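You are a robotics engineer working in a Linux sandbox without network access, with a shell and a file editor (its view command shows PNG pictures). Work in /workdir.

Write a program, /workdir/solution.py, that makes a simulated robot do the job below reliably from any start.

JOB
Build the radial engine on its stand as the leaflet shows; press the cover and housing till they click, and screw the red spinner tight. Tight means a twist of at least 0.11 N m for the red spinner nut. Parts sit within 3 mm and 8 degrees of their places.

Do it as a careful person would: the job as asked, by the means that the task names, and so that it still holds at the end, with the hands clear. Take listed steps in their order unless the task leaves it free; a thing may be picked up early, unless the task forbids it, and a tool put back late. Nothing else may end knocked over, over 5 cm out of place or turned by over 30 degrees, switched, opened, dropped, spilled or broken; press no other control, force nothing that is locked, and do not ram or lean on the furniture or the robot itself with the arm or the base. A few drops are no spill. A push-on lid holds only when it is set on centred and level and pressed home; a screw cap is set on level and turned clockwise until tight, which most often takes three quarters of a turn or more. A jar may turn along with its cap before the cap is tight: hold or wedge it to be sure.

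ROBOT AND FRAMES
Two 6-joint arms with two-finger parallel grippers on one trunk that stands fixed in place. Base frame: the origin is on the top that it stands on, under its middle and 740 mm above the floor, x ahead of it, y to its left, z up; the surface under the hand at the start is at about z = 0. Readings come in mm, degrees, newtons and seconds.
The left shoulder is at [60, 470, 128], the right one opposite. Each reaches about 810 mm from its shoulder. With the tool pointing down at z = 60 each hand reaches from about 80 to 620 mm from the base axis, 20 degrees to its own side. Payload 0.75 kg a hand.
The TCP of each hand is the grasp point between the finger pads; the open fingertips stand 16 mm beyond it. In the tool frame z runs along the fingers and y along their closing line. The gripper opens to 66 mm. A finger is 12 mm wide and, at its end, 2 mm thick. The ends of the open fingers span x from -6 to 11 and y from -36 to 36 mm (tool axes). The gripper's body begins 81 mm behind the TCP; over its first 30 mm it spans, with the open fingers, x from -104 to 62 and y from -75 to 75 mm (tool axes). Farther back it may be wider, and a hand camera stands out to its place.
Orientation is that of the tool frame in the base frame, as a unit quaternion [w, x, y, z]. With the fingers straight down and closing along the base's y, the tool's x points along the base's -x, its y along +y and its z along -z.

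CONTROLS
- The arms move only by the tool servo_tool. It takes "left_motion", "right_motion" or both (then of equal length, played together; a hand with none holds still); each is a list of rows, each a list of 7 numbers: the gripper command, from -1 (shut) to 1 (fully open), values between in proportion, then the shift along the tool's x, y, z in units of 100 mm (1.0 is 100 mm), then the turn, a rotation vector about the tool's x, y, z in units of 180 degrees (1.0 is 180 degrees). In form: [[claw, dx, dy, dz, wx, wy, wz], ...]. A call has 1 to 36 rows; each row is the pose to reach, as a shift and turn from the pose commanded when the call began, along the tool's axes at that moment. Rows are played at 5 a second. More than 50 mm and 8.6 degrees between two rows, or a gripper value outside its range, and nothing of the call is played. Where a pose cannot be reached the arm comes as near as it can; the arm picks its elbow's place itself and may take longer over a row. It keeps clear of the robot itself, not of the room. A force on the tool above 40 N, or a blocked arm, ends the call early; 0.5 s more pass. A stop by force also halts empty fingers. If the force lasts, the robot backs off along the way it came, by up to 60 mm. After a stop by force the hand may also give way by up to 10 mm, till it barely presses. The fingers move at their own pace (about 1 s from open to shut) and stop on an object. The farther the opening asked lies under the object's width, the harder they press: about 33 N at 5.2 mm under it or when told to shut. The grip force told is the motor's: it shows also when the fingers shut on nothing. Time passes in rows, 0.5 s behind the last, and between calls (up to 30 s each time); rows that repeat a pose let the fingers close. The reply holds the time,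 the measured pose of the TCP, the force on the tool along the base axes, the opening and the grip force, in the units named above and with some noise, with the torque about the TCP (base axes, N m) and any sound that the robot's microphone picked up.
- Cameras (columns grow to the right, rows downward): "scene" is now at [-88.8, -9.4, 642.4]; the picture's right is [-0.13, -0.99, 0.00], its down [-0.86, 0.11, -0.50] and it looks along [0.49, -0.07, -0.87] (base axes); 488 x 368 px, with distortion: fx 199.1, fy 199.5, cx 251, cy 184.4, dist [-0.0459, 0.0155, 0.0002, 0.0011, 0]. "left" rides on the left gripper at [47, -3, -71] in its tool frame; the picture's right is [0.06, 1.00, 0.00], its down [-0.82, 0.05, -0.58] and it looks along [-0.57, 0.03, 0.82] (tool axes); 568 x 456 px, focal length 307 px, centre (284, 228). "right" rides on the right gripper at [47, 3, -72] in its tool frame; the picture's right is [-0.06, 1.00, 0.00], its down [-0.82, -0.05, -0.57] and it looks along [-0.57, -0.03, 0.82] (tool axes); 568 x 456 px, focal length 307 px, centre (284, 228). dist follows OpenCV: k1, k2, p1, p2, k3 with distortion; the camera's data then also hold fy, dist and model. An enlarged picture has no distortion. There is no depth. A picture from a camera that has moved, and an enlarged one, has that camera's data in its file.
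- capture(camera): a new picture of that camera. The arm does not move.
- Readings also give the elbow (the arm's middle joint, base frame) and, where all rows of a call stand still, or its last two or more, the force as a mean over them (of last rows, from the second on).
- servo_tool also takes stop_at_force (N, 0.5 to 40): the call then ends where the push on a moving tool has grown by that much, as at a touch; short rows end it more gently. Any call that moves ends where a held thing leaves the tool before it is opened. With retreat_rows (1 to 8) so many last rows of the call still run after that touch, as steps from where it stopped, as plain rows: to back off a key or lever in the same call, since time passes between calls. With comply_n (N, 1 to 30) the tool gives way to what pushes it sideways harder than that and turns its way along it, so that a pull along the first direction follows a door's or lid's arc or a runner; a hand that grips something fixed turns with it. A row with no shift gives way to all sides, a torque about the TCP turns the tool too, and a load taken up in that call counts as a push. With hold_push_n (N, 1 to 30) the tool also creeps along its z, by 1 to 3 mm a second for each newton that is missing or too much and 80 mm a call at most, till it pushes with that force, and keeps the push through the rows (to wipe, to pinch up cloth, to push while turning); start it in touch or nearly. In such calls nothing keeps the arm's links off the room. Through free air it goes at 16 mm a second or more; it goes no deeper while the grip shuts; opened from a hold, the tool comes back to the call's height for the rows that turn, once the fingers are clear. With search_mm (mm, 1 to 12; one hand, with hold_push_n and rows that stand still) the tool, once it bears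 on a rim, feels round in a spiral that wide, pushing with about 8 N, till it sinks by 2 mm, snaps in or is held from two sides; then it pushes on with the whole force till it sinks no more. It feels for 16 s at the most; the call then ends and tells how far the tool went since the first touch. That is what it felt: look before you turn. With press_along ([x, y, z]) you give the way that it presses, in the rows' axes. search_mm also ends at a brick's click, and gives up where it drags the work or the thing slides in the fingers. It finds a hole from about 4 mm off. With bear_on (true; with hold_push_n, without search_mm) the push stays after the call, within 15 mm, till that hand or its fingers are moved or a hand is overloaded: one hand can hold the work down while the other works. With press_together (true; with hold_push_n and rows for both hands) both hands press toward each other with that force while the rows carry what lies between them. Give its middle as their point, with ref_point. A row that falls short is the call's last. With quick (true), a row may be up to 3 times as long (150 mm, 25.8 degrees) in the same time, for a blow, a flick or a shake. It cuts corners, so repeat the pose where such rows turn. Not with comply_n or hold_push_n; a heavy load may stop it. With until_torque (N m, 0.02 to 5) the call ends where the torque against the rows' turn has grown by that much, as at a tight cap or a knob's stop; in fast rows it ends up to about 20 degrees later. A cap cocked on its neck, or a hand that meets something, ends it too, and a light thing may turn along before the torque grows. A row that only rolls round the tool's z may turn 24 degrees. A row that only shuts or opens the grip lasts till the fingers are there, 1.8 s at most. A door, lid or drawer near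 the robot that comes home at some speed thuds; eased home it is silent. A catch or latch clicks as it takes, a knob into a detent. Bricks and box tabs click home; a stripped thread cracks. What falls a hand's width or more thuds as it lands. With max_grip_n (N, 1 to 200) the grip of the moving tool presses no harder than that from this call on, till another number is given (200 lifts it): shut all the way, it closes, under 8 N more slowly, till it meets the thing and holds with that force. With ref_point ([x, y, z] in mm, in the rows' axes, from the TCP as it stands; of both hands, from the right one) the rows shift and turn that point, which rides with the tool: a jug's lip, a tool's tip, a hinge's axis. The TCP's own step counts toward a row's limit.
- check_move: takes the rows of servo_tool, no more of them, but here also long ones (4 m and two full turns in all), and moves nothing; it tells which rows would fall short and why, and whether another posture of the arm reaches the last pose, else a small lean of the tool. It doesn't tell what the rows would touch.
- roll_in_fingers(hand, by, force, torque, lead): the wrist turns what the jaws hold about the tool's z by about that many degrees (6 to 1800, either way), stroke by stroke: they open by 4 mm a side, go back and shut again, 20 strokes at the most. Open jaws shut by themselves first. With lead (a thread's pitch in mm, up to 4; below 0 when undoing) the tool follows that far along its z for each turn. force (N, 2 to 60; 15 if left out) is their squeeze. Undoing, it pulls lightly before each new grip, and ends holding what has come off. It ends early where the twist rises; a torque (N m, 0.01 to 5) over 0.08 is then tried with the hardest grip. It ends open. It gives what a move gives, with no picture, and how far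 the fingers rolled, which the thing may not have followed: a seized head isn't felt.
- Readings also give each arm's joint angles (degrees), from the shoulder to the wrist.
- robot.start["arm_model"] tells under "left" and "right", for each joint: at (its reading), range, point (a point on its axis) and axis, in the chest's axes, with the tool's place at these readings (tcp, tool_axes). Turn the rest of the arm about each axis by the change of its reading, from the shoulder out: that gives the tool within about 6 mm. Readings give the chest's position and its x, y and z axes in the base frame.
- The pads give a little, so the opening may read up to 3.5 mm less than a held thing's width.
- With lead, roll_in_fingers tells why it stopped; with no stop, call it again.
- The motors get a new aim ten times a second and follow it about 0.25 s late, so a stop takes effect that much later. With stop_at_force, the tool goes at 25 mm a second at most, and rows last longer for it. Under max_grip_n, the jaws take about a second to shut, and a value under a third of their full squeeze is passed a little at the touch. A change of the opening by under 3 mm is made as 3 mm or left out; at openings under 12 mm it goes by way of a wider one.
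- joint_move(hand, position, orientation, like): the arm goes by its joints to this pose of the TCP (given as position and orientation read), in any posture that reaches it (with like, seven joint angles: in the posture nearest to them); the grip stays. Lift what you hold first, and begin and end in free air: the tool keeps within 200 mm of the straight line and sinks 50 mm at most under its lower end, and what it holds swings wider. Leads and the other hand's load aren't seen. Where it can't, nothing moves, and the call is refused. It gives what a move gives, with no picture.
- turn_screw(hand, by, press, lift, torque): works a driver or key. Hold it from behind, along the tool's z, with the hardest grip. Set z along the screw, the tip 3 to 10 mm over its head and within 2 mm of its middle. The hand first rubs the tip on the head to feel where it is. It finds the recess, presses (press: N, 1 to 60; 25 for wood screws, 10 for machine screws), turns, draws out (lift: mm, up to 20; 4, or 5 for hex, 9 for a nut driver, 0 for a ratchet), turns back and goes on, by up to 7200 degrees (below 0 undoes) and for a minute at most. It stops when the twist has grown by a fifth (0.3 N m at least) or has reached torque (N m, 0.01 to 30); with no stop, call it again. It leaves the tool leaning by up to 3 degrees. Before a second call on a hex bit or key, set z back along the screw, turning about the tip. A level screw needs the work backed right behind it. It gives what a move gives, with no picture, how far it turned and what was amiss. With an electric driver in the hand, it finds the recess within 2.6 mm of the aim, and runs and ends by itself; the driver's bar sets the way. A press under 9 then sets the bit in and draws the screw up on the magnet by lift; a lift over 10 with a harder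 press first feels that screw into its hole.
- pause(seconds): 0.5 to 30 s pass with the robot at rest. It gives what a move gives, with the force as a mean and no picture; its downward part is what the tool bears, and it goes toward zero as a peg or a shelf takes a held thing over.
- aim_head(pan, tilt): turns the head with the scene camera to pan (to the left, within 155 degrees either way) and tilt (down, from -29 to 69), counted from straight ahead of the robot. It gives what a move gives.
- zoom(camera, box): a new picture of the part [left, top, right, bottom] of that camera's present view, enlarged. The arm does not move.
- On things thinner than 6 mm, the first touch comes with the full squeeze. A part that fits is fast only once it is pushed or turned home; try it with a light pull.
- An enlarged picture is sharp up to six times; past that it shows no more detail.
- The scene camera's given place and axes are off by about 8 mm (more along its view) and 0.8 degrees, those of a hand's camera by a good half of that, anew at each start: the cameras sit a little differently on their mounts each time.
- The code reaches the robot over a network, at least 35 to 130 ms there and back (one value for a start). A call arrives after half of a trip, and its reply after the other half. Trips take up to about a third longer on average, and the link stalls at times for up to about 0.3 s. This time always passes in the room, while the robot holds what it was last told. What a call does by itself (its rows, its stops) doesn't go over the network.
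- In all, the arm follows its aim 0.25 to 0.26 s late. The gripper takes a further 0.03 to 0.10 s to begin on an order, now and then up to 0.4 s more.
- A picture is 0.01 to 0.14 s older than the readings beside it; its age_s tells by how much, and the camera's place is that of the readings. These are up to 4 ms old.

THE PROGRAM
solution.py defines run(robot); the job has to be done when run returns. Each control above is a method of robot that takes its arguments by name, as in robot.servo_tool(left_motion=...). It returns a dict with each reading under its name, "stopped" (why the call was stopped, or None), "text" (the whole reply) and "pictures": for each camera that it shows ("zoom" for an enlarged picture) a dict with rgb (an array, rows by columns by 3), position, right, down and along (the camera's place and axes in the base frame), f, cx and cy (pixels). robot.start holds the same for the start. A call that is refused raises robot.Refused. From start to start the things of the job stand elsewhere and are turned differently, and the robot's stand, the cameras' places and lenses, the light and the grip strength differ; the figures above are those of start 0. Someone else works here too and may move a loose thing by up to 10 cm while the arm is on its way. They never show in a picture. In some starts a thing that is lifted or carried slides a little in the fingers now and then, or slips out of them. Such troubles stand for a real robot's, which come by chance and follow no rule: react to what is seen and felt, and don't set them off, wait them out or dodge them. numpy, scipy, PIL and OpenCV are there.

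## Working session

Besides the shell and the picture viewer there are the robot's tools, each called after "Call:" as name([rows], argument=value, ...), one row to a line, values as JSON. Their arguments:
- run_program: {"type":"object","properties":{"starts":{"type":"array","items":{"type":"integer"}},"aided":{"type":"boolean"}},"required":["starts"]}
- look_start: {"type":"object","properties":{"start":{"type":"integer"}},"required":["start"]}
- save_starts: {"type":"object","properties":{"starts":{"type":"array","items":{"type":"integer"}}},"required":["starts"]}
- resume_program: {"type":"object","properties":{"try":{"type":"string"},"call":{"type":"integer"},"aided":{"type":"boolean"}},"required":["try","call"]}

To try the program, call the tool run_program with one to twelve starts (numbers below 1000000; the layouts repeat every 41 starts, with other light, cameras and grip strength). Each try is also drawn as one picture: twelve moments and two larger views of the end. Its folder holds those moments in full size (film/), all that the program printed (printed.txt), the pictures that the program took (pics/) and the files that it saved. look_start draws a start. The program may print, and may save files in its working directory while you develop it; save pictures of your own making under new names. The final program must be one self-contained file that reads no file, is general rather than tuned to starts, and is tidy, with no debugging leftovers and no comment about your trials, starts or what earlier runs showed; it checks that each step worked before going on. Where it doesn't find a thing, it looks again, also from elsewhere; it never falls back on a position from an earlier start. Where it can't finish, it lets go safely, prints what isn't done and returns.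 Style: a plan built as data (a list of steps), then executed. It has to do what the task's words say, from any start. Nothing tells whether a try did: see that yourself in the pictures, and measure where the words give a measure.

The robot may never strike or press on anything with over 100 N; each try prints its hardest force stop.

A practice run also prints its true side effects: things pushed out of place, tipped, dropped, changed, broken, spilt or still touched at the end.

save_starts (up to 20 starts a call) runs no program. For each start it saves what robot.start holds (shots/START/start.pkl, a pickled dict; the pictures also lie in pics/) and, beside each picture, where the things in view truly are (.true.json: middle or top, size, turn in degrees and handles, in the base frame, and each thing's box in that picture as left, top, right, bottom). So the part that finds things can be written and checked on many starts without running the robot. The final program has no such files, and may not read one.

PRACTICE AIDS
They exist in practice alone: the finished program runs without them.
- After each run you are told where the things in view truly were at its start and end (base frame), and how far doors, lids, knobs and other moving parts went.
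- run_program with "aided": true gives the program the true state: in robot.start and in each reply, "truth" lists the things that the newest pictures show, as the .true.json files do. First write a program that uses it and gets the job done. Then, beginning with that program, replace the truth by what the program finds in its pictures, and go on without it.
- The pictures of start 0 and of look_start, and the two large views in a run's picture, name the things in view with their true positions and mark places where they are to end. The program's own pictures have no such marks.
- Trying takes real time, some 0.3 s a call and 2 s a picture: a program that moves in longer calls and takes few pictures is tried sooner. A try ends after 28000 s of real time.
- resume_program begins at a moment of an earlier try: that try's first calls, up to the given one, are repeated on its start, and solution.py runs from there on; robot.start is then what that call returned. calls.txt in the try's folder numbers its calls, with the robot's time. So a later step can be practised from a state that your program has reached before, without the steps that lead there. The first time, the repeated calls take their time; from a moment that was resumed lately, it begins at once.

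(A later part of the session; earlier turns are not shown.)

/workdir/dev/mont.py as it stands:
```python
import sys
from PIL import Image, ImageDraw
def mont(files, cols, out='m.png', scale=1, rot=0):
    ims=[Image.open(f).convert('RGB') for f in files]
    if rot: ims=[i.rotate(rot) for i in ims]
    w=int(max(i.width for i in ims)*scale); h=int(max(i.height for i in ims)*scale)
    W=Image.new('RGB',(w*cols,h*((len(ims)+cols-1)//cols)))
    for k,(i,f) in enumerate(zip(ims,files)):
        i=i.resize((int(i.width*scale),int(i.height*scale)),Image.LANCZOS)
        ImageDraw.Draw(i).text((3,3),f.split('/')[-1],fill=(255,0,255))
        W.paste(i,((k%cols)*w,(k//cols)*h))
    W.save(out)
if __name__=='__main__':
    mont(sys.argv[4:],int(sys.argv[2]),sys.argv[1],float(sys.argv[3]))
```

```bash
cd /workdir && cat src/h_job.py
```

```text
# ---------------------------------------------------------------- the job

AWKWARD = 16    # a cost above which a part is put down somewhere handier first
RING = 89    # how far the stand's ring reaches out; what lies under it is drawn out before it is lifted
TIGHT = .115    # N m that the spinner has to take, in three strokes


class Job:
    """What is known of the bench, and the steps of the work."""

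    def __init__(self, robot):
        self.robot = robot
        self.arms = [Arm(robot, side) for side in ('left', 'right')]
        self.busy = list(self.arms)    # the arms that are not parked
        self.stand = self.scene_mount = None
        self.tilts = cycle((56, 52, 60))    # of the head, from one survey to the next
        self.loose, self.fitted = [], []    # the poses of fitted parts are in the stand's frame
        self.doubted = []    # loose parts that a close look did not bear out
        self.aimed_at = None    # the part that is being fitted, at its place
        self.chosen, self.shunned = None, []    # the grasp in use, and those that led to trouble
        self.remodel()

    def remodel(self):
        """Puts the model of the engine together; parts that can turn or rise only hide things."""
        self.engine = STAND
        for part in self.fitted:
            shape = part.kind.plain.at(part.pose)
            self.engine += shape if part.kind in (CYLINDER, COVER, HOUSING) else shape.blind()
        self.engine_points = self.engine.points()

    @contextmanager
    def without(self, part):
        """Leaves a part out of the engine's model while it is looked at by itself."""
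        self.fitted.remove(part)
        self.remodel()
        try:
            yield
        finally:
            self.fitted.append(part)
            self.remodel()

    def on_engine(self, kind):
        return [part for part in self.fitted if part.kind is kind]

    def free_seats(self, kind):
        return [seat for seat in kind.seats if all(apart(seat, part.pose) > 5 for part in self.on_engine(kind))]

    def missing(self, kind):
        return len(kind.seats) - sum(part.kind is kind for part in self.loose + self.fitted)

    def catches(self):
        return sum(part.kind in (COVER, HOUSING) for part in self.fitted)

    def latched(self):
        """How many catches are shut, going by what has been heard."""
        return sum(arm.heard['snap'] + arm.heard['click'] - arm.heard['pop'] for arm in self.arms)

    # ------------------------------------------------------------ getting about

    def travel(self, arm, T):
        """Goes to a pose, high enough on the way for the hand and its load to clear everything."""
        self.park(but=arm)
        self.busy = [arm]
        goal, miss = arm.joints_for(T)
        if miss > 14:
            raise Trouble(f'the {arm.side} arm does not reach there')
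        postures = np.linspace(arm.q, goal, 16)
        path = arm.tips(postures)
        reach, drop = (arm.load.kind.radius, arm.load.kind.hold[2] + 3) if arm.load else (0, 0)
        need = np.full(len(path), 95.)
        if self.stand is not None:
            points = apply(self.stand, self.engine_points)
            distance = np.linalg.norm(points[:, :2] - path[:, None, :2, 3], axis=2)
            above = np.select([distance < 55 + reach, distance < 160], [28, -20], -999)
            need = np.maximum(need, (points[:, 2] + above).max(1))
        need = np.max([need, np.r_[need[1:], 0], np.r_[0, need[:-1]]], 0) + drop
        path[:, 2, 3] = np.maximum(path[:, 2, 3], need)
        if not arm.follow([*arm.joints_for(path, postures)[0], postures[-1]]):
            raise Trouble(f'the {arm.side} arm stopped on its way')

    def park(self, but=None):
        for arm in [arm for arm in self.busy if arm is not but]:
            self.busy = [arm]
            arm.relax()
            self.travel(arm, shift(260, 600 * arm.sign, 260) @ turn('z', 180 + 30 * arm.sign) @ DOWN)
            self.busy = []

    def home_in(self, arm, T, tolerance=1.5):
        """Repeats the stroke to a pose, and corrects it, until it ends close enough."""
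        for count in range(1, 6):
            arm.trim += arm.stroke(arm.joints_for(T, arm.q)[0]) * max(1 / count, .5)
            arm.trim = np.clip(arm.trim, SAG - 2, SAG + 2)
            if apart(arm.tips(), T) < tolerance:
                break

    # ------------------------------------------------------------ looking

    def collect(self, picture, cover):
        """Adds the loose parts in a picture to those that are known."""
        cover += ((self.engine + LEAFLET).at(self.stand) + TRUNK).at(inv(picture.camera))
        for light, kind in product(LIGHTS, KINDS):
            if self.missing(kind) > 0:
                known = sum((part.seen_from(picture.camera) for part in self.loose), cover)
                self.loose += find_parts(picture, kind, light, known)[:self.missing(kind)]

    def survey(self):
        """Looks over the bench with the scene camera. The stand, level on the board, shows how that camera sits."""
        self.park()
        picture = panorama(self.robot, next(self.tilts))
        if self.stand is None:
            seen = find_stand(picture)
            self.stand = levelled(picture.camera @ seen, 0)
            self.scene_mount = inv(picture.camera) @ self.stand @ inv(seen)
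        picture.camera = picture.camera @ self.scene_mount
        given = inv(picture.camera) @ levelled(self.stand, 0)
        rough = picture.sweep(self.engine, given, range(-21, 22, 3), 110, blur=5)[1]
        share, seen = match([picture], self.engine, rough, (2, 2, 5, 1, 1, 2), (20, 20, 20, 2, 2, 9))
        if share > FAIR:
            self.stand = levelled(picture.camera @ seen, 0)
        self.loose = []
        self.collect(picture, sum((part.seen_from(picture.camera) for part in self.doubted[-1:]), NOTHING))

    def hunt(self):
        """Looks with the hand cameras for parts that are still missing."""
        if not all(arm.sightings for arm in self.arms):
            return
        spots = [(x, side * y, 0) for x, y in ((120, 60), (-90, 110), (100, 330), (-140, 330)) for side in (1, -1)]
        for spot in [part.middle() for part in self.doubted[-1:]] + list(apply(self.stand, spots)):
            if all(self.missing(kind) <= 0 for kind in KINDS):
                break
            arm = self.arms[int(spot[1] < self.stand[1, 3])]
            self.travel(arm, arm.viewpoint(spot, 250))
            picture = arm.look()[0]
            picture.camera = arm.camera()
            self.collect(picture, arm.own_fingers())
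        self.doubted = []

    def calibrate(self, side):
        """Finds out how the hand's camera sits, and how the readings are off, from several views of the stand."""
        arm = next(arm for arm in self.arms if arm.side == side)
        self.travel(arm, shift(270, 250 * arm.sign, 170) @ turn('z', 180 - 45 * arm.sign) @ DOWN)
        pictures, shape, given = arm.look((apply(arm.tips(), [0, 0, -5]), 32)), fingers(arm.width), inv(arm.mount)
        seen = pictures[0].search(shape, given, (6, 4, 6, .4, .4, .4), blurs=(13, 13, 9, 9, 5, 5, 3, 3))[1]
        arm.rough_mount = arm.mount = inv(refine(pictures, shape, seen, (6, 6, 6, .4, .4, .4), prior=given)[1])
        arm.sightings = []
        views = (230, 0, 10), (220, -80, 0), (200, -140, 0), (200, 0, 30), (190, 40, 10), (220, 100, 0)
        for distance, way, slant in views:
            self.travel(arm, arm.viewpoint(apply(self.stand, [0, 0, 55]), distance, way * arm.sign, slant))
            pictures, cover = arm.look(), arm.own_fingers()
            seen = pictures[0].slide(STAND, inv(arm.camera()) @ self.stand, 70, cover, 5)[1]
            share, seen = match(pictures, STAND, seen, (3, 3, 6, 3, 3, 4), (20, 20, 20, 9, 9, 9), cover)
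            if share > FAIR:
                arm.calibrate(seen, self.stand)
        if len(arm.sightings) < 4:
            raise Trouble(f'the {side} hand does not see the stand')

    def sight(self, arm, pictures, kind, T, spread):
        """For a part that is thought to be near T: the share of its outline that is met, and where it is."""
        cover = arm.own_fingers() + self.engine.at(inv(arm.camera()) @ self.stand)
        give = 9, 9, 9, 5, 5, 9
        share, seen = match(pictures, kind.shape, inv(arm.camera()) @ T, spread, give, cover)
        if kind is GEAR and share > POOR:
            share, seen = find_lean(pictures, kind.shape, seen, kind.height, give, cover)
        return share, arm.camera() @ seen

    def locate(self, arm, part):
        """Takes a close look at a loose part."""
        kind = part.kind
        angles = {1: (-7, 0, 7, 173, 180, 187), 2: (-6, -3, 0, 3, 6), 4: range(0, 90, 6)}.get(kind.ways, (-8, 0, 8))
        for way in (None, 50):
            if way is not None:
                self.travel(arm, arm.viewpoint(part.middle(), 160, way))
            pictures, world = arm.look((part.middle(), min(kind.radius, 50) + 20)), inv(arm.camera())
            share, found, cover = 0, None, arm.own_fingers()
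            for poses in ([part.pose @ turn('z', a) for a in angles], part.toppled()):
                if poses and share < GOOD:
                    rough = max((pictures[0].slide(kind.shape, world @ T, 42, cover) for T in poses), key=first)[1]
                    fit = self.sight(arm, pictures, kind, arm.camera() @ rough, (2, 2, 3, *kind.rock, 7))
                    share, found = max((share, found), fit, key=first)
            if share > FAIR:
                part.pose = found @ up(kind.height) @ DOWN if kind is GEAR and lean(found) > 90 else found
                return
        self.doubted.append(part)
        raise Trouble(f'the {kind.name} is not where it was')

    def see_load(self, arm, pictures):
        """Brings the pose of the part in the fingers up to date."""
        kind = arm.load.kind
        if not arm.holding():
            raise Trouble(f'the {kind.name} is not in the fingers')
        share, found = self.sight(arm, pictures, kind, arm.carried(), (2, 1.5, 2, 3, 5, 4))
        if share < POOR:
            raise Trouble(f'the {kind.name} is not held properly')
        arm.load.pose = inv(arm.tips()) @ found

    def see_engine(self, arm, pictures, *others):
        """Brings the pose of the stand up to date, as this arm sees it; other parts may be in the way."""
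        cover = arm.own_fingers() + sum((part.seen_from(arm.camera()) for part in others), NOTHING)
        given, spread, give = inv(arm.camera()) @ levelled(self.stand, 0), (2, 2, 2, .7, .7, 1), (5, 5, 3, .5, .5, 3)
        share, seen = match(pictures, self.engine, given, spread, give, cover, tries=3)
        if share < FAIR:
            given = inv(arm.camera()) @ levelled(arm.camera() @ pictures[0].sweep(
                self.engine, given, range(-12, 13, 3), 70, cover, 5)[1], 0)
            share, seen = max((share, seen), match(pictures, self.engine, given, spread, give, cover), key=first)
        if share < POOR:
            raise Trouble('the stand cannot be made out')
        self.stand = arm.camera() @ seen

    def see_both(self, arm):
        """Looks at the load and at the engine under it. Fitted parts have play, so its mate has the last word."""
        kind = arm.load.kind
        pictures = arm.look((apply(arm.carried(), np.add(kind.key, [0, 0, 4])), 28 if kind.radius < 35 else 60))
        self.see_load(arm, pictures)
        self.see_engine(arm, pictures, Part(kind, arm.carried()))
        if kind.mate:
            mate, cover = Shape(self.engine.tris, kind.mate.edges), arm.own_fingers() + arm.load.seen_from(arm.mount)
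            given, spread, give = inv(arm.camera()) @ self.stand, (.6, .6, .6, .4, .4, 1), (2, 2, 2, .5, .5, 3)
            self.stand = arm.camera() @ match(pictures, mate, given, spread, give, cover, tries=2)[1]

    def see_seat(self, arm, kind, seat, least=FAIR):
        """The pose of a part that is in its place or near it, in the stand's frame, or None."""
        pictures = arm.look((apply(self.stand @ seat, kind.middle), min(kind.radius, 50) + 15))
        self.see_engine(arm, pictures, Part(kind, self.stand @ seat))
        share, found = self.sight(arm, pictures, kind, self.stand @ seat, (1, 1, 2, 2, 2, 3))
        return inv(self.stand) @ found if share > least else None

    def see_propeller(self):
        """Looks by how much the propeller is turned out of its place, if it is on the engine."""
        if not self.on_engine(PROPELLER):
            return 0
        arm, part = (self.busy or self.arms)[0], self.on_engine(PROPELLER)[0]
        self.travel(arm, arm.viewpoint(apply(self.stand, part.pose[:3, 3]), 210, 0, 5))
        pictures = arm.look()
        with self.without(part):
            self.see_engine(arm, pictures, Part(PROPELLER, self.stand @ part.pose))
            given = inv(arm.camera()) @ self.stand @ part.pose
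            rough = pictures[0].sweep(PROPELLER.shape, given, range(0, 180, 2), 3, arm.own_fingers())[1]
            share, found = self.sight(arm, pictures, PROPELLER, arm.camera() @ rough, (1, 1, 1, 1, 1, 2))
            if share < FAIR:
                raise Trouble('the propeller cannot be made out')
            part.pose = up(part.pose[2, 3]) @ turn('z', heading(inv(self.stand) @ found))
        return (heading(inv(PROPELLER.seats[0]) @ part.pose) + 90) % 180 - 90

    # ------------------------------------------------------------ choosing

    def obstacles(self, but=None):
        return np.concatenate([apply(self.stand, self.engine_points), apply(self.stand, BACKDROP)]
                              + [part.points() for part in self.loose if part is not but])

    def pick_costs(self, arm, kind, wanted, obstacles, floor=BOARD):
        """How awkward it is to take a part, or to put it down, with the fingertips at these poses."""
        at = kept_above(floor, wanted, kind.width + 12)
        room = np.min([clearance(up(z) @ at, obstacles, kind.width, kind.width + 10) for z in (0, 25)], 0)
        return (arm.strain(at) + arm.strain(up(50) @ at) + np.linalg.norm((at - wanted)[:, :3, 3], axis=1) ** 2 / 4
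                + shortfall(room, 5) + slant_cost(at, 25))

    def seat_costs(self, arm, kind, at, points=None):
        """How awkward it is to fit a part with the fingertips at these poses."""
        points = self.engine_points if points is None else points
        room = clearance(at, apply(self.stand, points), kind.width, kind.width + 3)
        outside = np.linalg.norm((at @ arm.mount - self.stand)[:, :2, 3], axis=1)
        wobble = np.linalg.norm((at @ inv(TIPS) - self.stand)[:, :2, 3], axis=1) * (kind is SPINNER)
        return (arm.strain(at) + arm.strain(up(kind.depth + 18) @ at) / 2
                + shortfall(room, 2.5) + 4 * shortfall(room, 0) + slant_cost(at, max(*kind.tilts, 1.3))
                + np.minimum(outside / 80, 1.3) ** 4 + (wobble / .6) ** 2)

    def costs(self, kind, parts, seats):
        """The costs of picking (by part, arm and grasp) and of fitting (by place, arm and grasp)."""
< truncated lines 269-313 >
...ce for it."""
        parts = [part for part in self.loose if part.kind is kind]
        parts = [part for part in parts if part.underside() > 35] or parts
        if not parts:
            raise Trouble(f'no loose {kind.name} is in sight')
        part, seat, way = self.choose(kind, parts, self.free_seats(kind))
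        for _ in range(3):
            arm, grasp, kept = self.arms[way[0]], part.grasps()[way[1]], way
            room = clearance(grasp, self.obstacles(but=part), kind.width, kind.width)
            arm.opening = kind.width + np.clip(2 * room - 8, 8, 18)
            self.travel(arm, up(50) @ grasp)
            self.locate(arm, part)
            way = self.choose(kind, [part], [seat], kept)[2]
            if way == kept and np.abs(untwist(inv(grasp) @ part.grasps()[way[1]])).max() < 9:
                break
        self.chosen = kind, kept
        at = kept_above(part.underside(), part.grasps()[kept[1]], arm.opening)
        self.home_in(arm, up(max(kind.height - kind.hold[2], 12) + 4) @ at)
        if kind is SPINNER:
            self.home_in(arm, at, .8)
        else:
            arm.step(at)
        x, y, z = (inv(arm.tips()) @ at)[:3, 3]
        if max(np.hypot(x, y), z) > 5:
            raise Trouble(f'the fingers do not get round the {kind.name}')
        arm.load = Part(kind, inv(arm.tips()) @ part.pose)
        self.loose.remove(part)
        arm.grip(0)
        x, y, z = apply(inv(self.stand), part.points()).T
        if under := RING - np.hypot(x, y)[z < 35].min(initial=RING):
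            at = shift(*unit((at - self.stand)[:2, 3]) * (under + 8), 2) @ at
            arm.step(at)
        arm.rise(12)
        arm.step(up(55) @ at)
        self.see_load(arm, arm.look((apply(arm.carried(), kind.middle), min(kind.radius, 50) + 8)))
        return arm, seat

    def let_go(self, arm):
        """Opens the fingers a little and draws them up out of the way."""
        arm.relax()
        arm.grip(max(arm.opening, arm.width + 10))
        arm.load = None
        for _ in range(2):
            arm.rise(22)

    def put_down(self, arm):
        """Sets the load on the board, which rights it if it has turned far in the fingers."""
        held = arm.load.pose
        righting = max(lean(DOWN @ held) - 32, 0) * unit(np.cross(held[:3, 2], [0, 0, -1]))
        arm.load.pose = twist(np.r_[0, 0, 0, righting]) @ held
        place, kind = self.parking_place(arm), arm.load.kind
        at = place @ inv(arm.load.pose)
        self.travel(arm, up(35) @ at)
        self.home_in(arm, up(8) @ at, 2)
        arm.sink(arm.carried()[2, 3] - BOARD + 1.5)
        self.loose.append(Part(kind, levelled(arm.carried(), BOARD)))
        self.let_go(arm)

    def line_up(self, arm, goal):
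        """Stops the fingertips just above a pose, so that sinking brings the load onto the mouth of its place."""
        kind, mouth, aside = arm.load.kind, goal @ arm.load.pose, np.zeros(3)
        hover = goal[2, 3] + (6.5 if kind is SPINNER else 4)
        for count in range(12):
            missing = arm.stroke(arm.swung(arm.joints_for(shift(*aside) @ goal, arm.q)[0], hover))
            landing = arm.tips(arm.swung(arm.q, goal[2, 3])) @ arm.load.pose
            off = (apply(landing, kind.key) - apply(mouth, kind.key)) * [1, 1, 0]
            if np.linalg.norm(off) < kind.slack * (1 + count / 10):
                break
            if count:
                aside -= .5 * off
            else:
                arm.trim += .7 * missing

    def off_seat(self, arm, seat):
        """How far the load is from its place, sideways and upward."""
        key = arm.load.kind.key
        x, y, z = apply(inv(self.stand @ seat) @ arm.carried(), key) - key
        return np.hypot(x, y), z

    def lies_true(self, arm, seat, aside, tilt):
        """Looks whether the load is in line with its place, within so many mm and degrees."""
        self.see_both(arm)
        return self.off_seat(arm, seat)[0] < aside and lean(inv(self.stand) @ arm.carried()) < tilt

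    def slides_home(self, arm, seat):
        """Follows the load down into its place, if it has slipped in; tells whether it got there."""
        kind = arm.load.kind
        entered, way = kind.depth - min(2.2, .2 * kind.depth), kind.depth - kind.proud
        if self.off_seat(arm, seat)[1] > entered:
            return False
        if not self.lies_true(arm, seat, 2.2, 8) or self.off_seat(arm, seat)[1] > entered + .5:
            return False
        for beyond, left in ((1.5, 0), (3.5, .4), (6, .6)):
            arm.step(up(kind.proud - beyond) @ self.stand @ seat @ inv(arm.load.pose))
            if not self.lies_true(arm, seat, 2.2, 8) or self.off_seat(arm, seat)[1] > kind.proud + .75 * way:
                return False
            if self.off_seat(arm, seat)[1] < kind.proud + max(1.6, left * min(way, 10)):
                return True
        return False

    def takes_thread(self, arm, seat):
        """Starts the spinner on the stud, if it sits well on it. From then on it is not to be lifted.

        The turn is a short one: held off the wrist's axis, the spinner would lever the catches open."""
        if not self.lies_true(arm, seat, 1.5, 6):
            return False
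        arm.load = None
        arm.roll(20, 2, hold_push_n=6, until_torque=.2)
        return True

    def insert(self, arm, seat, limit):
        """Lowers the load onto the mouth of its place, again and again, until it goes in."""
        kind = arm.load.kind
        goes_in = self.takes_thread if kind is SPINNER else self.slides_home

        def over_seat(height, aside=(0, 0)):
            if self.seat_costs(arm, kind, (self.stand @ seat @ inv(arm.load.pose))[None])[0] > limit:
                raise Trouble(f'the {kind.name} has turned in the fingers')
            return self.stand @ seat @ shift(*aside, kind.depth + height) @ inv(arm.load.pose)

        for attempt in range(10):
            if kind is SPINNER:
                seats = self.stand @ seat @ kind.turns
                wound = arm.spin * arm.joints_for(seats @ inv(arm.load.pose))[0][:, 5]
                seat = seat @ kind.turns[np.abs(wound + 145).argmin()]
            if attempt == 0 or kind is SPINNER:
                self.travel(arm, over_seat(25))
                self.home_in(arm, over_seat(22), 6)
            self.home_in(arm, over_seat(10))
            self.see_both(arm)
            spiral = turn('z', 137 * attempt)[:2, 0] * .9 * kind.slack * np.sqrt(max(attempt - 1, 0))
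            self.line_up(arm, over_seat(0, spiral))
            arm.sink(self.off_seat(arm, seat)[1] - kind.depth + 4)
            if goes_in(arm, seat):
                return seat
            arm.rise(kind.depth + 6 - self.off_seat(arm, seat)[1])
        raise Trouble(f'the {kind.name} does not find its way in')

    # ------------------------------------------------------------ the steps

    def fit(self, kind, count):
        """Sees to it that so many parts of a kind are in their places."""
        for patience in (1, 1.3, 1.7, 2.2):
            if len(self.on_engine(kind)) >= count:
                return
            arm, seat = self.pick(kind)
            seats = np.array([other @ spin for other in self.free_seats(kind) for spin in kind.turns])
            costs = self.seat_costs(arm, kind, self.stand @ seats @ inv(arm.load.pose))
            costs -= 4 * (np.linalg.norm((seats - seat)[:, :3, 3], axis=1) < 1)
            if costs.min() > patience * AWKWARD:
                self.put_down(arm)
                continue
            self.aimed_at = Part(kind, seats[costs.argmin()])
            seat = self.insert(arm, self.aimed_at.pose, (patience + .6) * AWKWARD)
            self.let_go(arm)
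            if not self.check(arm, kind, seat):
                raise Trouble(f'the {kind.name} has not stayed in its place')
        if len(self.on_engine(kind)) < count:
            raise Trouble(f'the {kind.name} is not in its place')

    def check(self, arm, kind, seat, ways=(None, 0, 70), least=FAIR):
        """Tells whether a part is in its place or near it, and notes it as fitted or as loose."""
        self.chosen = None
        for way in ways:
            if way is not None:
                self.travel(arm, arm.viewpoint(apply(self.stand @ seat, kind.middle), 170, way, 10))
            found = self.see_seat(arm, kind, seat @ up(kind.proud), least)
            if found is None:
                continue
            off = inv(seat) @ found
            if kind is SPINNER or np.hypot(*off[:2, 3]) < 2.5 and off[2, 3] < kind.proud + 2.8 and lean(off) < 7:
                self.fitted.append(Part(kind, seat))
                self.aimed_at = None
                self.remodel()
                return True
        if found is not None:
            self.loose.append(Part(kind, self.stand @ found))
        return found is not None

    def reach_round(self, part, grasps, opening, swings=()):
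        """Brings open fingers down round a part of the engine, in the handiest of these ways; gives the arm.

        From there the hand has to be free to go through the swings, which are turns about the engine's axis."""
        others = sum((p.kind.plain.at(p.pose) for p in self.fitted if p is not part), STAND).points()
        grasps = part.pose @ grasps
        costs = np.array([self.seat_costs(arm, part.kind, self.stand @ grasps, others) for arm in self.arms])
        for swing in swings:
            costs += [arm.strain(self.stand @ swing @ grasps) for arm in self.arms]
        a, g = np.unravel_index((costs - [[arm in self.busy] for arm in self.arms]).argmin(), costs.shape)
        arm, grasp, top = self.arms[a], grasps[g], self.engine_points[:, 2].max()
        arm.opening = opening
        self.travel(arm, levelled(self.stand, top + 30 - grasp[2, 3]) @ grasp)
        self.see_engine(arm, arm.look())
        self.home_in(arm, up(12) @ self.stand @ grasp)
        arm.step(self.stand @ grasp)
        return arm

    def press(self, kind):
        """Presses on a part with both fingertips, a little harder each time, until every catch so far has clicked."""
        if self.latched() < self.catches():
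            self.see_propeller()
            arm = self.reach_round(self.on_engine(kind)[0], kind.grasps, kind.width + 12)
            for force in (10, 16, 22, 27, 30, 30):
                arm.push(force)
                if self.latched() >= self.catches():
                    break
            self.let_go(arm)
        if self.latched() < self.catches():
            raise Trouble(f'the {kind.name} has not clicked')

    def regrip(self, arm, height):
        """Winds the open hand back and takes the spinner anew; gives the friction in the wrist."""
        seat, frictions = self.on_engine(SPINNER)[0].pose, []
        arm.grip(SPINNER.width + 20)
        for part in (3, 2, 1):
            arm.roll(arm.room_to_roll(-1) / part, 22)
            frictions.append(abs(arm.torque))
        at = self.stand @ seat @ up(height) @ SPINNER.grasps[0]
        at = at @ inv(TIPS) @ turn('z', heading(inv(at) @ arm.tips())) @ TIPS
        if apart(arm.tips(), at) > 1.6:
            self.home_in(arm, at)
        arm.grip(0)
        if not arm.holding(SPINNER):
            raise Trouble('the fingers have missed the spinner')
        return frictions

    def spinner_height(self, arm, guess):
        """How far the spinner still is above its place."""
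        part = self.on_engine(SPINNER)[0]
        with self.without(part):
            found = self.see_seat(arm, SPINNER, part.pose @ up(guess))
        if found is None:
            raise Trouble('the spinner cannot be made out')
        return found[2, 3] - part.pose[2, 3]

    def screw(self):
        """Runs the spinner down and turns it tight; a push all the while keeps the catches shut."""
        self.press(HOUSING)
        arm = self.reach_round(self.on_engine(SPINNER)[0], up(4) @ SPINNER.grasps, SPINNER.width + 20)
        height, frictions, twists = self.spinner_height(arm, 4), [], []
        for _ in range(9):
            if height < .45:
                break
            frictions += self.regrip(arm, height)
            arm.roll(min(arm.room_to_roll(), height * 290), 12, hold_push_n=5, until_torque=.13)
            arm.relax()
            arm.grip(SPINNER.width + 20)
            height = self.spinner_height(arm, max(height - 1.1, 0))
        for _ in range(4):
            frictions += self.regrip(arm, 1)
            arm.push(9)
            start = arm.tips()[2, 3]
            while arm.room_to_roll() > 25 and arm.tips()[2, 3] > start - 3:
                free = arm.roll(25, 3.2, hold_push_n=9, until_torque=.3)
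                twists.append(abs(arm.torque) - np.median(frictions) if free else .3)
                if np.clip(np.array(twists) // TIGHT, 0, 2).sum() >= 3:
                    self.let_go(arm)
                    if self.latched() < self.catches():
                        raise Trouble('a catch has come open')
                    print(f'The spinner took {sorted(twists)[-2]:.2f} N m.')
                    return
            arm.relax()
        raise Trouble('the spinner does not get tight')

    def square_propeller(self):
        """Turns the propeller back into its place, if it has turned along with the spinner."""
        blades = np.array([turn('z', side) @ shift(72, 0, -3) @ turn('z', way) @ turn('y', tilt) @ DOWN
                           for side in (0, 180) for way in (0, 180) for tilt in (-15, 0, 15)])
        for count in range(5):
            self.press(HOUSING)
            angle = self.see_propeller()
            if abs(angle) < 3.5 + count / 2:
                return
            if count < 4:
                step = np.clip(angle, -45, 45) + np.sign(angle) * (4 + count / 2)
                swings = np.array([turn('z', a) for a in np.linspace(0, -step, 6)[1:]])
                arm = self.reach_round(self.on_engine(PROPELLER)[0], blades, 46, swings)
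                arc = self.stand @ swings @ inv(self.stand) @ arm.tips()
                arm.follow(arm.joints_for(arc, np.tile(arm.q, (5, 1)))[0], pace=10)
                arm.grip(26)
                self.let_go(arm)
        raise Trouble('the propeller does not stay in its place')

    # ------------------------------------------------------------ after trouble

    def unload(self):
        """Puts down what is still in the fingers; another grasp is to be tried next time."""
        self.shunned += [self.chosen] if self.chosen else []
        self.chosen = None
        for arm in [arm for arm in self.busy if arm.load and arm.holding()]:
            arm.relax()
            arm.rise(30)
            self.put_down(arm)

    def open_hands(self):
        for arm in self.busy:
            self.let_go(arm)

    def review(self):
        """Looks whether a missing part has been left at the place that it was meant for."""
        if self.aimed_at and self.missing(self.aimed_at.kind) > 0:
            self.check(self.arms[0], self.aimed_at.kind, self.aimed_at.pose, (0, 70), (FAIR + GOOD) / 2)
```

```bash
cd /workdir && cat src/y_plan.py src/f_parts.py; cat /tmp/pre.py
```

```text
# ---------------------------------------------------------------- the plan

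PLAN = [
    ('find the stand and the parts', Job.survey),
    ('calibrate the right arm', Job.calibrate, 'right'),
    ('calibrate the left arm', Job.calibrate, 'left'),
    ('look for hidden parts', Job.hunt),
    *[(f'fit cylinder {n}', Job.fit, CYLINDER, n) for n in range(1, 8)],
    ('set the cover on', Job.fit, COVER, 1),
    ('press the cover till it clicks', Job.press, COVER),
    *[(f'fit gear {n}', Job.fit, GEAR, n) for n in range(1, 5)],
    ('set the housing on', Job.fit, HOUSING, 1),
    ('press the housing till it clicks', Job.press, HOUSING),
    ('put the propeller on', Job.fit, PROPELLER, 1),
    ('start the spinner on its thread', Job.fit, SPINNER, 1),
    ('screw the spinner tight', Job.screw),
    ('set the propeller straight', Job.square_propeller),
    ('take the hands away', Job.park),
]
RECOVERY = [Job.unload, Job.open_hands, Job.survey, Job.see_propeller, Job.review, Job.hunt]


def succeeds(job, action, *arguments):
    try:
        action(job, *arguments)
    except (Trouble, ValueError, job.robot.Refused) as trouble:
        print(f'Trouble: {trouble}.')
        return False
    return True


def run(robot):
    job = Job(robot)
    for k, (_, *step) in enumerate(PLAN):
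        for _ in range(6):
            if succeeds(job, *step):
                break
            for action in RECOVERY:
                succeeds(job, action)
        else:
            succeeds(job, Job.park)
            print('Not done:', '; '.join(name for name, *_ in PLAN[k:]))
            return
    print('The engine is built.')
# ---------------------------------------------------------------- the parts and the ways to hold them

BOARD = 5.    # the height of the work board
STAND = stand_model()
TRUNK = lathe([(60, 0), (60, 60)], 12).blind()
COPPER = (-.8, .47, .43)    # the tint of the stand's ring
LIGHTS = [(0, 0, 0), (.4, .06, .06), (-.35, 0, 0)]    # what even light, sun and shade add to a tint

# In the stand's frame: points on the leaflet, for the hands to keep clear of, and where its drawings pass for parts.
BACKDROP = np.array([(170 + .65 * z, y, z) for z in range(20, 280, 20) for y in range(-270, 280, 20)])
LEAFLET = box(190, 360, -230, 300, 0, 1).blind()


@dataclass(eq=False)
class Kind:
    name: str
    tint: tuple     # its brightness, redness and yellowness against the board's (logarithms)
    shape: Shape
    plain: Shape    # the same without its fine detail
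    seats: list     # its places, in the stand's frame
    ways: int       # in how many headings it fits a place
    depth: float    # how far it slides down into its place
    slack: float    # how far off its place it still finds its way in
    hold: tuple     # where the fingertips go
    width: float    # how wide it is between the fingers
    headings: range    # the ways that the hand may face
    tilts: tuple = (-26, -18, -10, 0, 10, 18, 26)    # how the hand may lean
    key: tuple = (0, 0, 0)    # the point of it that has to find the way in
    proud: float = 0    # how far it stands proud until it is pressed or screwed home
    mate: Shape = None    # the piece of the engine to aim by, in the stand's frame
    topples: float = 0    # how far it leans when it lies on its side after a fall
    spare: str = ''    # an axis about which the hand may also lean, as a last resort close to the arm's foot

    def __post_init__(self):
        self.points = self.shape.points()
        self.height, self.radius = self.points[:, 2].max(), np.hypot(*self.points[:, :2].T).max()
        self.middle = np.array([0, 0, self.height / 2])
        self.rock = np.degrees(2 / np.abs(self.points[:, 1::-1]).max(0))
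        self.turns = np.array([turn('z', 360 / self.ways * k) for k in range(self.ways)])
        holds = [shift(*self.hold) @ turn('y', tilt) for tilt in self.tilts]
        if self.topples:
            holds += [up(7) @ turn('y', side * (self.topples - 28)) @ up(-3) for side in (-1, 1)]
        if self.spare:
            holds += [up(11) @ turn(self.spare, side * 20) @ up(-11) @ shift(*self.hold) for side in (-1, 1)]
        self.grasps = np.array([turn('z', way) @ hold @ DOWN for way in self.headings for hold in holds])


def circle(n, radius, z):
    return [turn('z', 360 / n * k) @ shift(radius, 0, z) for k in range(n)]


CYLINDER = Kind('cylinder', tint=(-1.4, -.02, -.09), shape=cylinder_model(), plain=cylinder_model(finned=False),
                seats=circle(7, 62.1, 45), ways=1, depth=20.2, slack=.35, key=(-26, 0, 1.4), mate=STAND,
                hold=(3, 0, 5), width=21.8, headings=range(0, 360, 180), spare='x')
COVER = Kind('cover', tint=(-.72, -.05, -.1), shape=cover_model(), plain=cover_model(),
             seats=[up(67.4)], ways=4, depth=6.6, slack=.7, proud=1.2,
             hold=(0, 0, 14.5), width=22.3, headings=range(45, 360, 90))
GEAR = Kind('gear', tint=(-.8, .25, 1.05), shape=gear_model(), plain=lathe([(9.3, 0), (9.3, 12.9)], 16),
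            seats=circle(4, 21.5, 78.2), ways=24, depth=9.9, slack=.7, mate=COVER.shape.at(COVER.seats[0]),
            hold=(0, 0, 4.5), width=19, headings=range(0, 360, 15), topples=90)
HOUSING = Kind('housing', tint=(-.85, -.3, -.35), shape=housing_model(), plain=housing_model(),
               seats=[up(79.2)], ways=12, depth=3.8, slack=.45, proud=1.2, mate=GEAR.mate,
               hold=(0, 0, 33), width=25.9, headings=range(0, 360, 30))
PROPELLER = Kind('propeller', tint=(-.65, .35, .35), shape=propeller_model(), plain=propeller_model(),
                 seats=[up(120.7) @ turn('z', 90)], ways=2, depth=21, slack=.7,
                 hold=(0, 0, 4), width=26, headings=range(0, 360, 180))
SPINNER = Kind('spinner', tint=(-1.3, .97, .07), shape=spinner_model(), plain=spinner_model(),
               seats=[up(134.7)], ways=12, depth=7, slack=.5, proud=6.3,
               hold=(TIPS[0, 3], 0, 3), width=28, headings=range(0, 360, 30), tilts=(0,), topples=102, spare='y')
KINDS = [CYLINDER, COVER, GEAR, HOUSING, PROPELLER, SPINNER]


@dataclass(eq=False)
class Part:
    kind: Kind
    pose: np.ndarray

    def points(self):
        return apply(self.pose, self.kind.points)

    def seen_from(self, camera):
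        return self.kind.shape.at(inv(camera) @ self.pose)

    def middle(self):
        return apply(self.pose, self.kind.middle)

    def underside(self):
        return self.points()[:, 2].min()

    def toppled(self):
        """The poses in which it might lie on its side at this spot."""
        lying = turn('y', self.kind.topples) @ shift(*-self.kind.middle)
        spot = shift(*self.middle()[:2], BOARD - apply(lying, self.kind.points)[:, 2].min())
        return [spot @ turn('z', a) @ lying for a in range(0, 360, 15) if self.kind.topples]

    def grasps(self):
        return self.pose @ turn('z', -heading(self.pose) * (self.kind.ways > 4)) @ self.kind.grasps


def clearance(T, points, width, opening):
    """For poses of the fingertips: about how far the nearest of the points keeps from the gripper."""
    T = np.asarray(T, np.float32)
    offset = points - T[..., :3, 3].reshape(-1, 3).mean(0)
    near = (np.hypot(*offset[:, :2].T) < np.where(offset[:, 2] > 15, 200, 65)) & (offset[:, 2] > -14)
    points = np.r_[points[near], [[0, 0, -999]]].astype(np.float32)
    x, y, z = np.moveaxis((points - T[..., None, :3, 3]) @ T[..., :3, :3], -1, 0)
    y = np.abs(y)
    solids = [(x - 5 + .2 * z, .36 * z - 5 - x, y - opening / 2 - 1.5 + .46 * z, width / 2 - y, z),
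              (x - 20, -28 - x, y - opening / 2 - 45, width / 2 - y, z + 42),
              (x - 68, -x, y - 30, z + 70),
              (x - 60, -108 - x, y - 76, z + 95)]
    return np.min([np.max(sides, 0).min(-1) for sides in solids], 0)


def shortfall(room, wanted):
    return (np.clip(wanted - room, 0, 14) / 1.5) ** 2


def slant_cost(T, usual):
    """For poses of the fingertips: how awkward the hand's lean is; beyond 36 degrees its body comes too low."""
    return (lean(T @ DOWN) / usual) ** 2 + 2 * shortfall(36, lean(T @ DOWN))


def kept_above(floor, T, opening):
    """Draws poses of the fingertips back until both fingers keep above a height."""
    lowest = T[..., 2, 3] - 5 * np.abs(T[..., 2, 0]) - (opening / 2 + 1.5) * np.abs(T[..., 2, 1])
    T = T.copy()
    T[..., :3, 3] += T[..., :3, 2] * (np.maximum(floor + 1.5 - lowest, 0) / np.minimum(T[..., 2, 2], -.5))[..., None]
    return T


import sys,glob
s,n,k=sys.argv[1],int(sys.argv[2]),int(sys.argv[3])
f=sorted(glob.glob(f'/workdir/runs/{s}/pics/*.png'),key=lambda p:int(p.split('/')[-1].split('_')[0]))
sc=[i for i,p in enumerate(f) if 'scene' in p]
i=sc[n]
print(*f[i-k:i], *f[i+5:i+9][::2])
```

```bash
cd /workdir && sed -n 545,700p runs/070_start1059/calls.txt | cut -c1-110 | awk '{printf "%s | ", $0} NR%5==0{print ""}'; echo; echo; sed -n 470,570p runs/070_start1052/calls.txt | cut -c1-110 | awk '{printf "%s | ", $0} NR%5==0{print ""}'; ls runs/070_start1059 | head
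```

```text
545 603.5 s servo_tool | 546 603.5 s capture | 547 603.7 s zoom | 548 612.2 s servo_tool | 549 612.3 s capture | 
550 612.4 s zoom | 551 618.6 s joint_move | 552 619.5 s joint_move | 553 620.3 s joint_move | 554 622.1 s servo_tool | 
555 623.0 s joint_move | 556 624.0 s joint_move | 557 624.0 s capture | 558 624.1 s zoom | 559 625.0 s joint_move | 
560 626.4 s servo_tool | 561 627.3 s joint_move | 562 628.1 s joint_move | 563 629.0 s joint_move | 564 633.2 s servo_tool | 
565 634.3 s aim_head | 566 634.4 s capture | 567 634.5 s zoom | 568 634.6 s zoom | 569 634.7 s zoom | 
570 634.8 s zoom | 571 634.9 s zoom | 572 635.0 s zoom | 573 635.1 s zoom | 574 635.2 s zoom | 
575 641.2 s servo_tool | 576 641.3 s capture | 577 641.4 s zoom | 578 647.7 s joint_move | 579 648.5 s joint_move | 
580 649.4 s joint_move | 581 651.0 s servo_tool | 582 651.9 s joint_move | 583 652.8 s joint_move | 584 652.9 s capture | 
585 653.0 s zoom | 586 663.6 s servo_tool | 587 664.4 s joint_move | 588 665.3 s joint_move | 589 666.1 s joint_move | 
590 667.0 s joint_move | 591 667.1 s capture | 592 667.2 s zoom | 593 675.5 s joint_move | 594 676.3 s joint_move | 
595 677.2 s joint_move | 596 678.0 s joint_move | 597 678.8 s joint_move | 598 678.9 s capture | 599 679.0 s zoom | 
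600 687.3 s joint_move | 601 687.4 s capture | 602 687.5 s zoom | 603 695.7 s joint_move | 604 697.1 s servo_tool | 
605 698.0 s joint_move | 606 698.8 s joint_move | 607 698.9 s capture | 608 699.0 s zoom | 609 709.1 s servo_tool | 
610 709.2 s capture | 611 709.3 s zoom | 612 718.4 s servo_tool | 613 718.5 s capture | 614 718.6 s zoom | 
615 729.8 s servo_tool | 616 729.9 s capture | 617 730.0 s zoom | 618 741.0 s servo_tool | 619 741.1 s capture | 
620 741.2 s zoom | 621 747.5 s joint_move | 622 748.3 s joint_move | 623 749.2 s joint_move | 624 750.3 s joint_move | 
625 751.1 s joint_move | 626 752.5 s servo_tool | 627 753.4 s joint_move | 628 754.2 s joint_move | 629 755.1 s joint_move | 
630 762.9 s servo_tool | 631 764.1 s servo_tool | 632 765.3 s aim_head | 633 765.4 s capture | 634 765.5 s zoom | 
635 765.5 s zoom | 636 765.7 s zoom | 637 765.8 s zoom | 638 765.9 s zoom | 639 766.0 s zoom | 
640 766.1 s zoom | 641 766.2 s zoom | 642 772.4 s servo_tool | 643 772.5 s capture | 644 773.4 s joint_move | 
645 777.8 s servo_tool | 646 781.9 s servo_tool | 647 781.9 s capture | 648 787.1 s servo_tool | 649 787.2 s capture | 
650 787.3 s zoom | 651 791.2 s joint_move | 652 792.6 s joint_move | 653 793.4 s joint_move | 654 794.8 s servo_tool | 
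655 795.7 s joint_move | 656 796.5 s joint_move | 657 797.4 s joint_move | 658 802.0 s servo_tool | 659 803.2 s aim_head | 
660 803.3 s capture | 661 803.4 s zoom | 662 803.5 s zoom | 663 803.5 s zoom | 664 803.7 s zoom | 
665 803.8 s zoom | 666 803.9 s zoom | 667 804.0 s zoom | 668 804.1 s zoom | 669 810.3 s servo_tool | 
670 810.4 s capture | 671 810.5 s zoom | 672 814.7 s joint_move | 673 815.6 s joint_move | 674 816.4 s joint_move | 
675 817.3 s joint_move | 676 818.1 s joint_move | 677 819.0 s joint_move | 678 819.8 s joint_move | 679 820.7 s joint_move | 
680 821.5 s joint_move | 681 822.4 s joint_move | 682 823.2 s joint_move | 683 824.8 s servo_tool | 684 825.7 s joint_move | 
685 826.5 s joint_move | 686 827.5 s joint_move | 687 827.6 s capture | 688 827.7 s zoom | 689 828.6 s joint_move | 
690 830.0 s servo_tool | 691 830.8 s joint_move | 692 831.7 s joint_move | 693 832.5 s joint_move | 694 836.8 s servo_tool | 
695 837.9 s aim_head | 696 838.0 s capture | 697 838.1 s zoom | 698 838.2 s zoom | 699 838.3 s zoom | 
700 838.4 s zoom | 

470 568.5 s zoom | 471 575.1 s joint_move | 472 576.5 s servo_tool | 473 577.4 s joint_move | 474 578.3 s joint_move | 
475 578.4 s capture | 476 578.5 s zoom | 477 590.4 s servo_tool | 478 590.5 s capture | 479 590.6 s zoom | 
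480 597.8 s joint_move | 481 598.6 s joint_move | 482 599.5 s joint_move | 483 600.4 s joint_move | 484 601.2 s joint_move | 
485 602.9 s servo_tool | 486 603.8 s joint_move | 487 604.8 s joint_move | 488 604.9 s capture | 489 605.0 s zoom | 
490 615.7 s servo_tool | 491 616.5 s joint_move | 492 617.9 s servo_tool | 493 618.8 s joint_move | 494 619.7 s joint_move | 
495 620.5 s joint_move | 496 625.6 s servo_tool | 497 626.7 s aim_head | 498 626.8 s capture | 499 626.9 s zoom | 
500 627.1 s zoom | 501 627.2 s zoom | 502 627.3 s zoom | 503 627.4 s zoom | 504 627.5 s zoom | 
505 627.6 s zoom | 506 627.8 s zoom | 507 634.4 s servo_tool | 508 634.5 s capture | 509 634.6 s zoom | 
510 642.3 s servo_tool | 511 642.4 s capture | 512 642.6 s zoom | 513 648.9 s joint_move | 514 649.8 s joint_move | 
515 650.6 s joint_move | 516 652.2 s servo_tool | 517 653.1 s joint_move | 518 654.3 s joint_move | 519 654.4 s capture | 
520 654.5 s zoom | 521 666.8 s servo_tool | 522 667.7 s joint_move | 523 668.5 s joint_move | 524 669.4 s joint_move | 
525 670.3 s joint_move | 526 670.5 s capture | 527 670.6 s zoom | 528 678.4 s joint_move | 529 679.3 s joint_move | 
530 680.1 s joint_move | 531 681.0 s joint_move | 532 681.9 s joint_move | 533 682.7 s joint_move | 534 682.8 s capture | 
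535 683.0 s zoom | 536 691.2 s joint_move | 537 692.0 s joint_move | 538 692.9 s joint_move | 539 693.0 s capture | 
540 693.1 s zoom | 541 701.3 s joint_move | 542 701.4 s capture | 543 701.5 s zoom | 544 709.4 s joint_move | 
545 710.8 s servo_tool | 546 711.7 s joint_move | 547 712.5 s joint_move | 548 712.6 s capture | 549 712.8 s zoom | 
550 725.9 s servo_tool | 551 726.0 s capture | 552 726.1 s zoom | 553 730.7 s joint_move | 554 731.5 s joint_move | 
555 732.4 s joint_move | 556 733.3 s joint_move | 557 734.1 s joint_move | 558 735.0 s joint_move | 559 735.8 s joint_move | 
560 737.0 s joint_move | 561 737.9 s joint_move | 562 739.3 s servo_tool | 563 740.2 s joint_move | 564 741.0 s joint_move | 
565 741.9 s joint_move | 566 749.8 s servo_tool | 567 751.0 s aim_head | 568 751.0 s capture | 569 751.2 s zoom | 
570 751.3 s zoom | calls.txt
film
film.png
pics
printed.txt
solution.py
```

```bash
cd /workdir && ls runs/070_start1059/pics/*.png | sort -t/ -k4 -n | awk -F/ '{print $4}' | tr '\n' ' ' | fold -w 200 | head -40
```

```text
000_left.png 000_right.png 000_scene.png 007_scene.png 008_zoom.png 009_zoom.png 010_zoom.png 011_zoom.png 012_zoom.png 013_zoom.png 014_zoom.png 015_zoom.png 018_right.png 019_zoom.png 021_right.png 
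024_right.png 026_right.png 029_right.png 031_right.png 034_right.png 039_left.png 040_zoom.png 043_left.png 045_left.png 048_left.png 050_left.png 053_left.png 056_left.png 058_left.png 059_zoom.png 
070_left.png 071_zoom.png 078_left.png 079_zoom.png 084_left.png 085_zoom.png 087_left.png 088_zoom.png 094_left.png 095_zoom.png 098_left.png 099_zoom.png 109_left.png 110_zoom.png 117_left.png 118_z
oom.png 135_left.png 136_zoom.png 145_left.png 146_zoom.png 148_left.png 149_zoom.png 155_left.png 156_zoom.png 159_left.png 160_zoom.png 170_left.png 171_zoom.png 178_left.png 179_zoom.png 192_left.p
ng 193_zoom.png 195_left.png 196_zoom.png 201_left.png 202_zoom.png 205_left.png 206_zoom.png 208_left.png 209_zoom.png 216_left.png 217_zoom.png 225_left.png 226_zoom.png 238_left.png 239_zoom.png 26
6_left.png 267_zoom.png 289_left.png 290_zoom.png 310_left.png 311_zoom.png 332_left.png 333_zoom.png 335_left.png 336_zoom.png 342_left.png 343_zoom.png 345_left.png 346_zoom.png 356_left.png 357_zoo
m.png 363_left.png 364_zoom.png 368_left.png 369_zoom.png 371_left.png 372_zoom.png 378_left.png 379_zoom.png 381_left.png 382_zoom.png 391_left.png 392_zoom.png 399_left.png 400_zoom.png 406_left.png
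 407_zoom.png 409_left.png 410_zoom.png 415_left.png 416_zoom.png 419_left.png 420_zoom.png 422_left.png 423_zoom.png 432_left.png 433_zoom.png 439_left.png 440_zoom.png 451_left.png 452_zoom.png 454_
left.png 455_zoom.png 460_left.png 461_zoom.png 466_right.png 467_zoom.png 476_right.png 477_zoom.png 483_right.png 484_zoom.png 489_right.png 490_zoom.png 492_right.png 493_zoom.png 498_right.png 499
_zoom.png 501_right.png 514_right.png 515_zoom.png 524_right.png 525_zoom.png 533_right.png 534_zoom.png 540_right.png 541_zoom.png 543_right.png 544_zoom.png 550_right.png 551_zoom.png 554_right.png 
555_zoom.png 558_right.png 559_zoom.png 568_right.png 569_zoom.png 575_right.png 576_zoom.png 581_right.png 582_zoom.png 584_right.png 585_zoom.png 590_right.png 591_zoom.png 593_right.png 594_zoom.pn
g 597_right.png 598_zoom.png 605_right.png 606_zoom.png 614_scene.png 615_zoom.png 616_zoom.png 617_zoom.png 618_zoom.png 619_zoom.png 620_zoom.png 621_zoom.png 622_zoom.png 624_right.png 625_zoom.png
 632_right.png 633_zoom.png 639_right.png 640_zoom.png 647_right.png 648_zoom.png 650_right.png 651_zoom.png 656_right.png 657_zoom.png 659_right.png 660_zoom.png 663_right.png 664_zoom.png 666_right.
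png 667_zoom.png 669_right.png 670_zoom.png 684_scene.png 685_zoom.png 686_zoom.png 687_zoom.png 688_zoom.png 689_zoom.png 690_zoom.png 691_zoom.png 692_zoom.png 694_left.png 698_right.png 700_right.p
ng 701_zoom.png 711_scene.png 712_zoom.png 713_zoom.png 714_zoom.png 715_zoom.png 716_zoom.png 717_zoom.png 718_zoom.png 719_zoom.png 721_right.png 722_zoom.png 738_right.png 739_zoom.png 747_scene.pn
g 748_zoom.png 749_zoom.png 750_zoom.png 751_zoom.png 752_zoom.png 753_zoom.png 754_zoom.png 755_zoom.png 757_right.png 758_zoom.png 760_right.png 761_zoom.png 770_right.png 771_zoom.png 786_left.png 
787_zoom.png 796_left.png 797_zoom.png 805_left.png 806_zoom.png 810_left.png 811_zoom.png 813_left.png 814_zoom.png 819_left.png 820_zoom.png 824_right.png 825_zoom.png 834_right.png 835_zoom.png 842
_right.png 843_zoom.png 847_right.png 848_zoom.png 850_right.png 851_zoom.png 856_right.png 857_zoom.png 859_right.png 860_zoom.png 862_right.png 874_right.png 875_zoom.png 884_right.png 885_zoom.png 
894_right.png 895_zoom.png 899_right.png 900_zoom.png 902_right.png 903_zoom.png 908_right.png 909_zoom.png 913_left.png 914_zoom.png 928_left.png 929_zoom.png 936_left.png 937_zoom.png 944_left.png 9
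45_zoom.png 951_left.png 952_zoom.png 954_left.png 962_left.png 963_zoom.png 976_left.png 977_zoom.png 988_left.png 989_zoom.png 1001_left.png 1002_zoom.png 1013_left.png 1014_zoom.png 1025_left.png 1
026_zoom.png 1038_left.png 1039_zoom.png 1050_left.png 1051_zoom.png 1068_left.png 1071_left.png 1082_left.png 1084_left.png 1097_left.png 
```

```bash
cd /workdir && rm -f m.png && P=runs/070_start1059/pics && python3 dev/mont.py m.png 5 0.6 $P/597_right.png $P/598_zoom.png $P/605_right.png $P/614_scene.png $P/624_right.png $P/663_right.png $P/666_right.png $P/669_right.png $P/670_zoom.png $P/684_scene.png $P/694_left.png $P/698_right.png $P/700_right.png $P/701_zoom.png $P/711_scene.png $P/721_right.png $P/722_zoom.png $P/738_right.png $P/757_right.png $P/760_right.png
```

```text
(no output)
```

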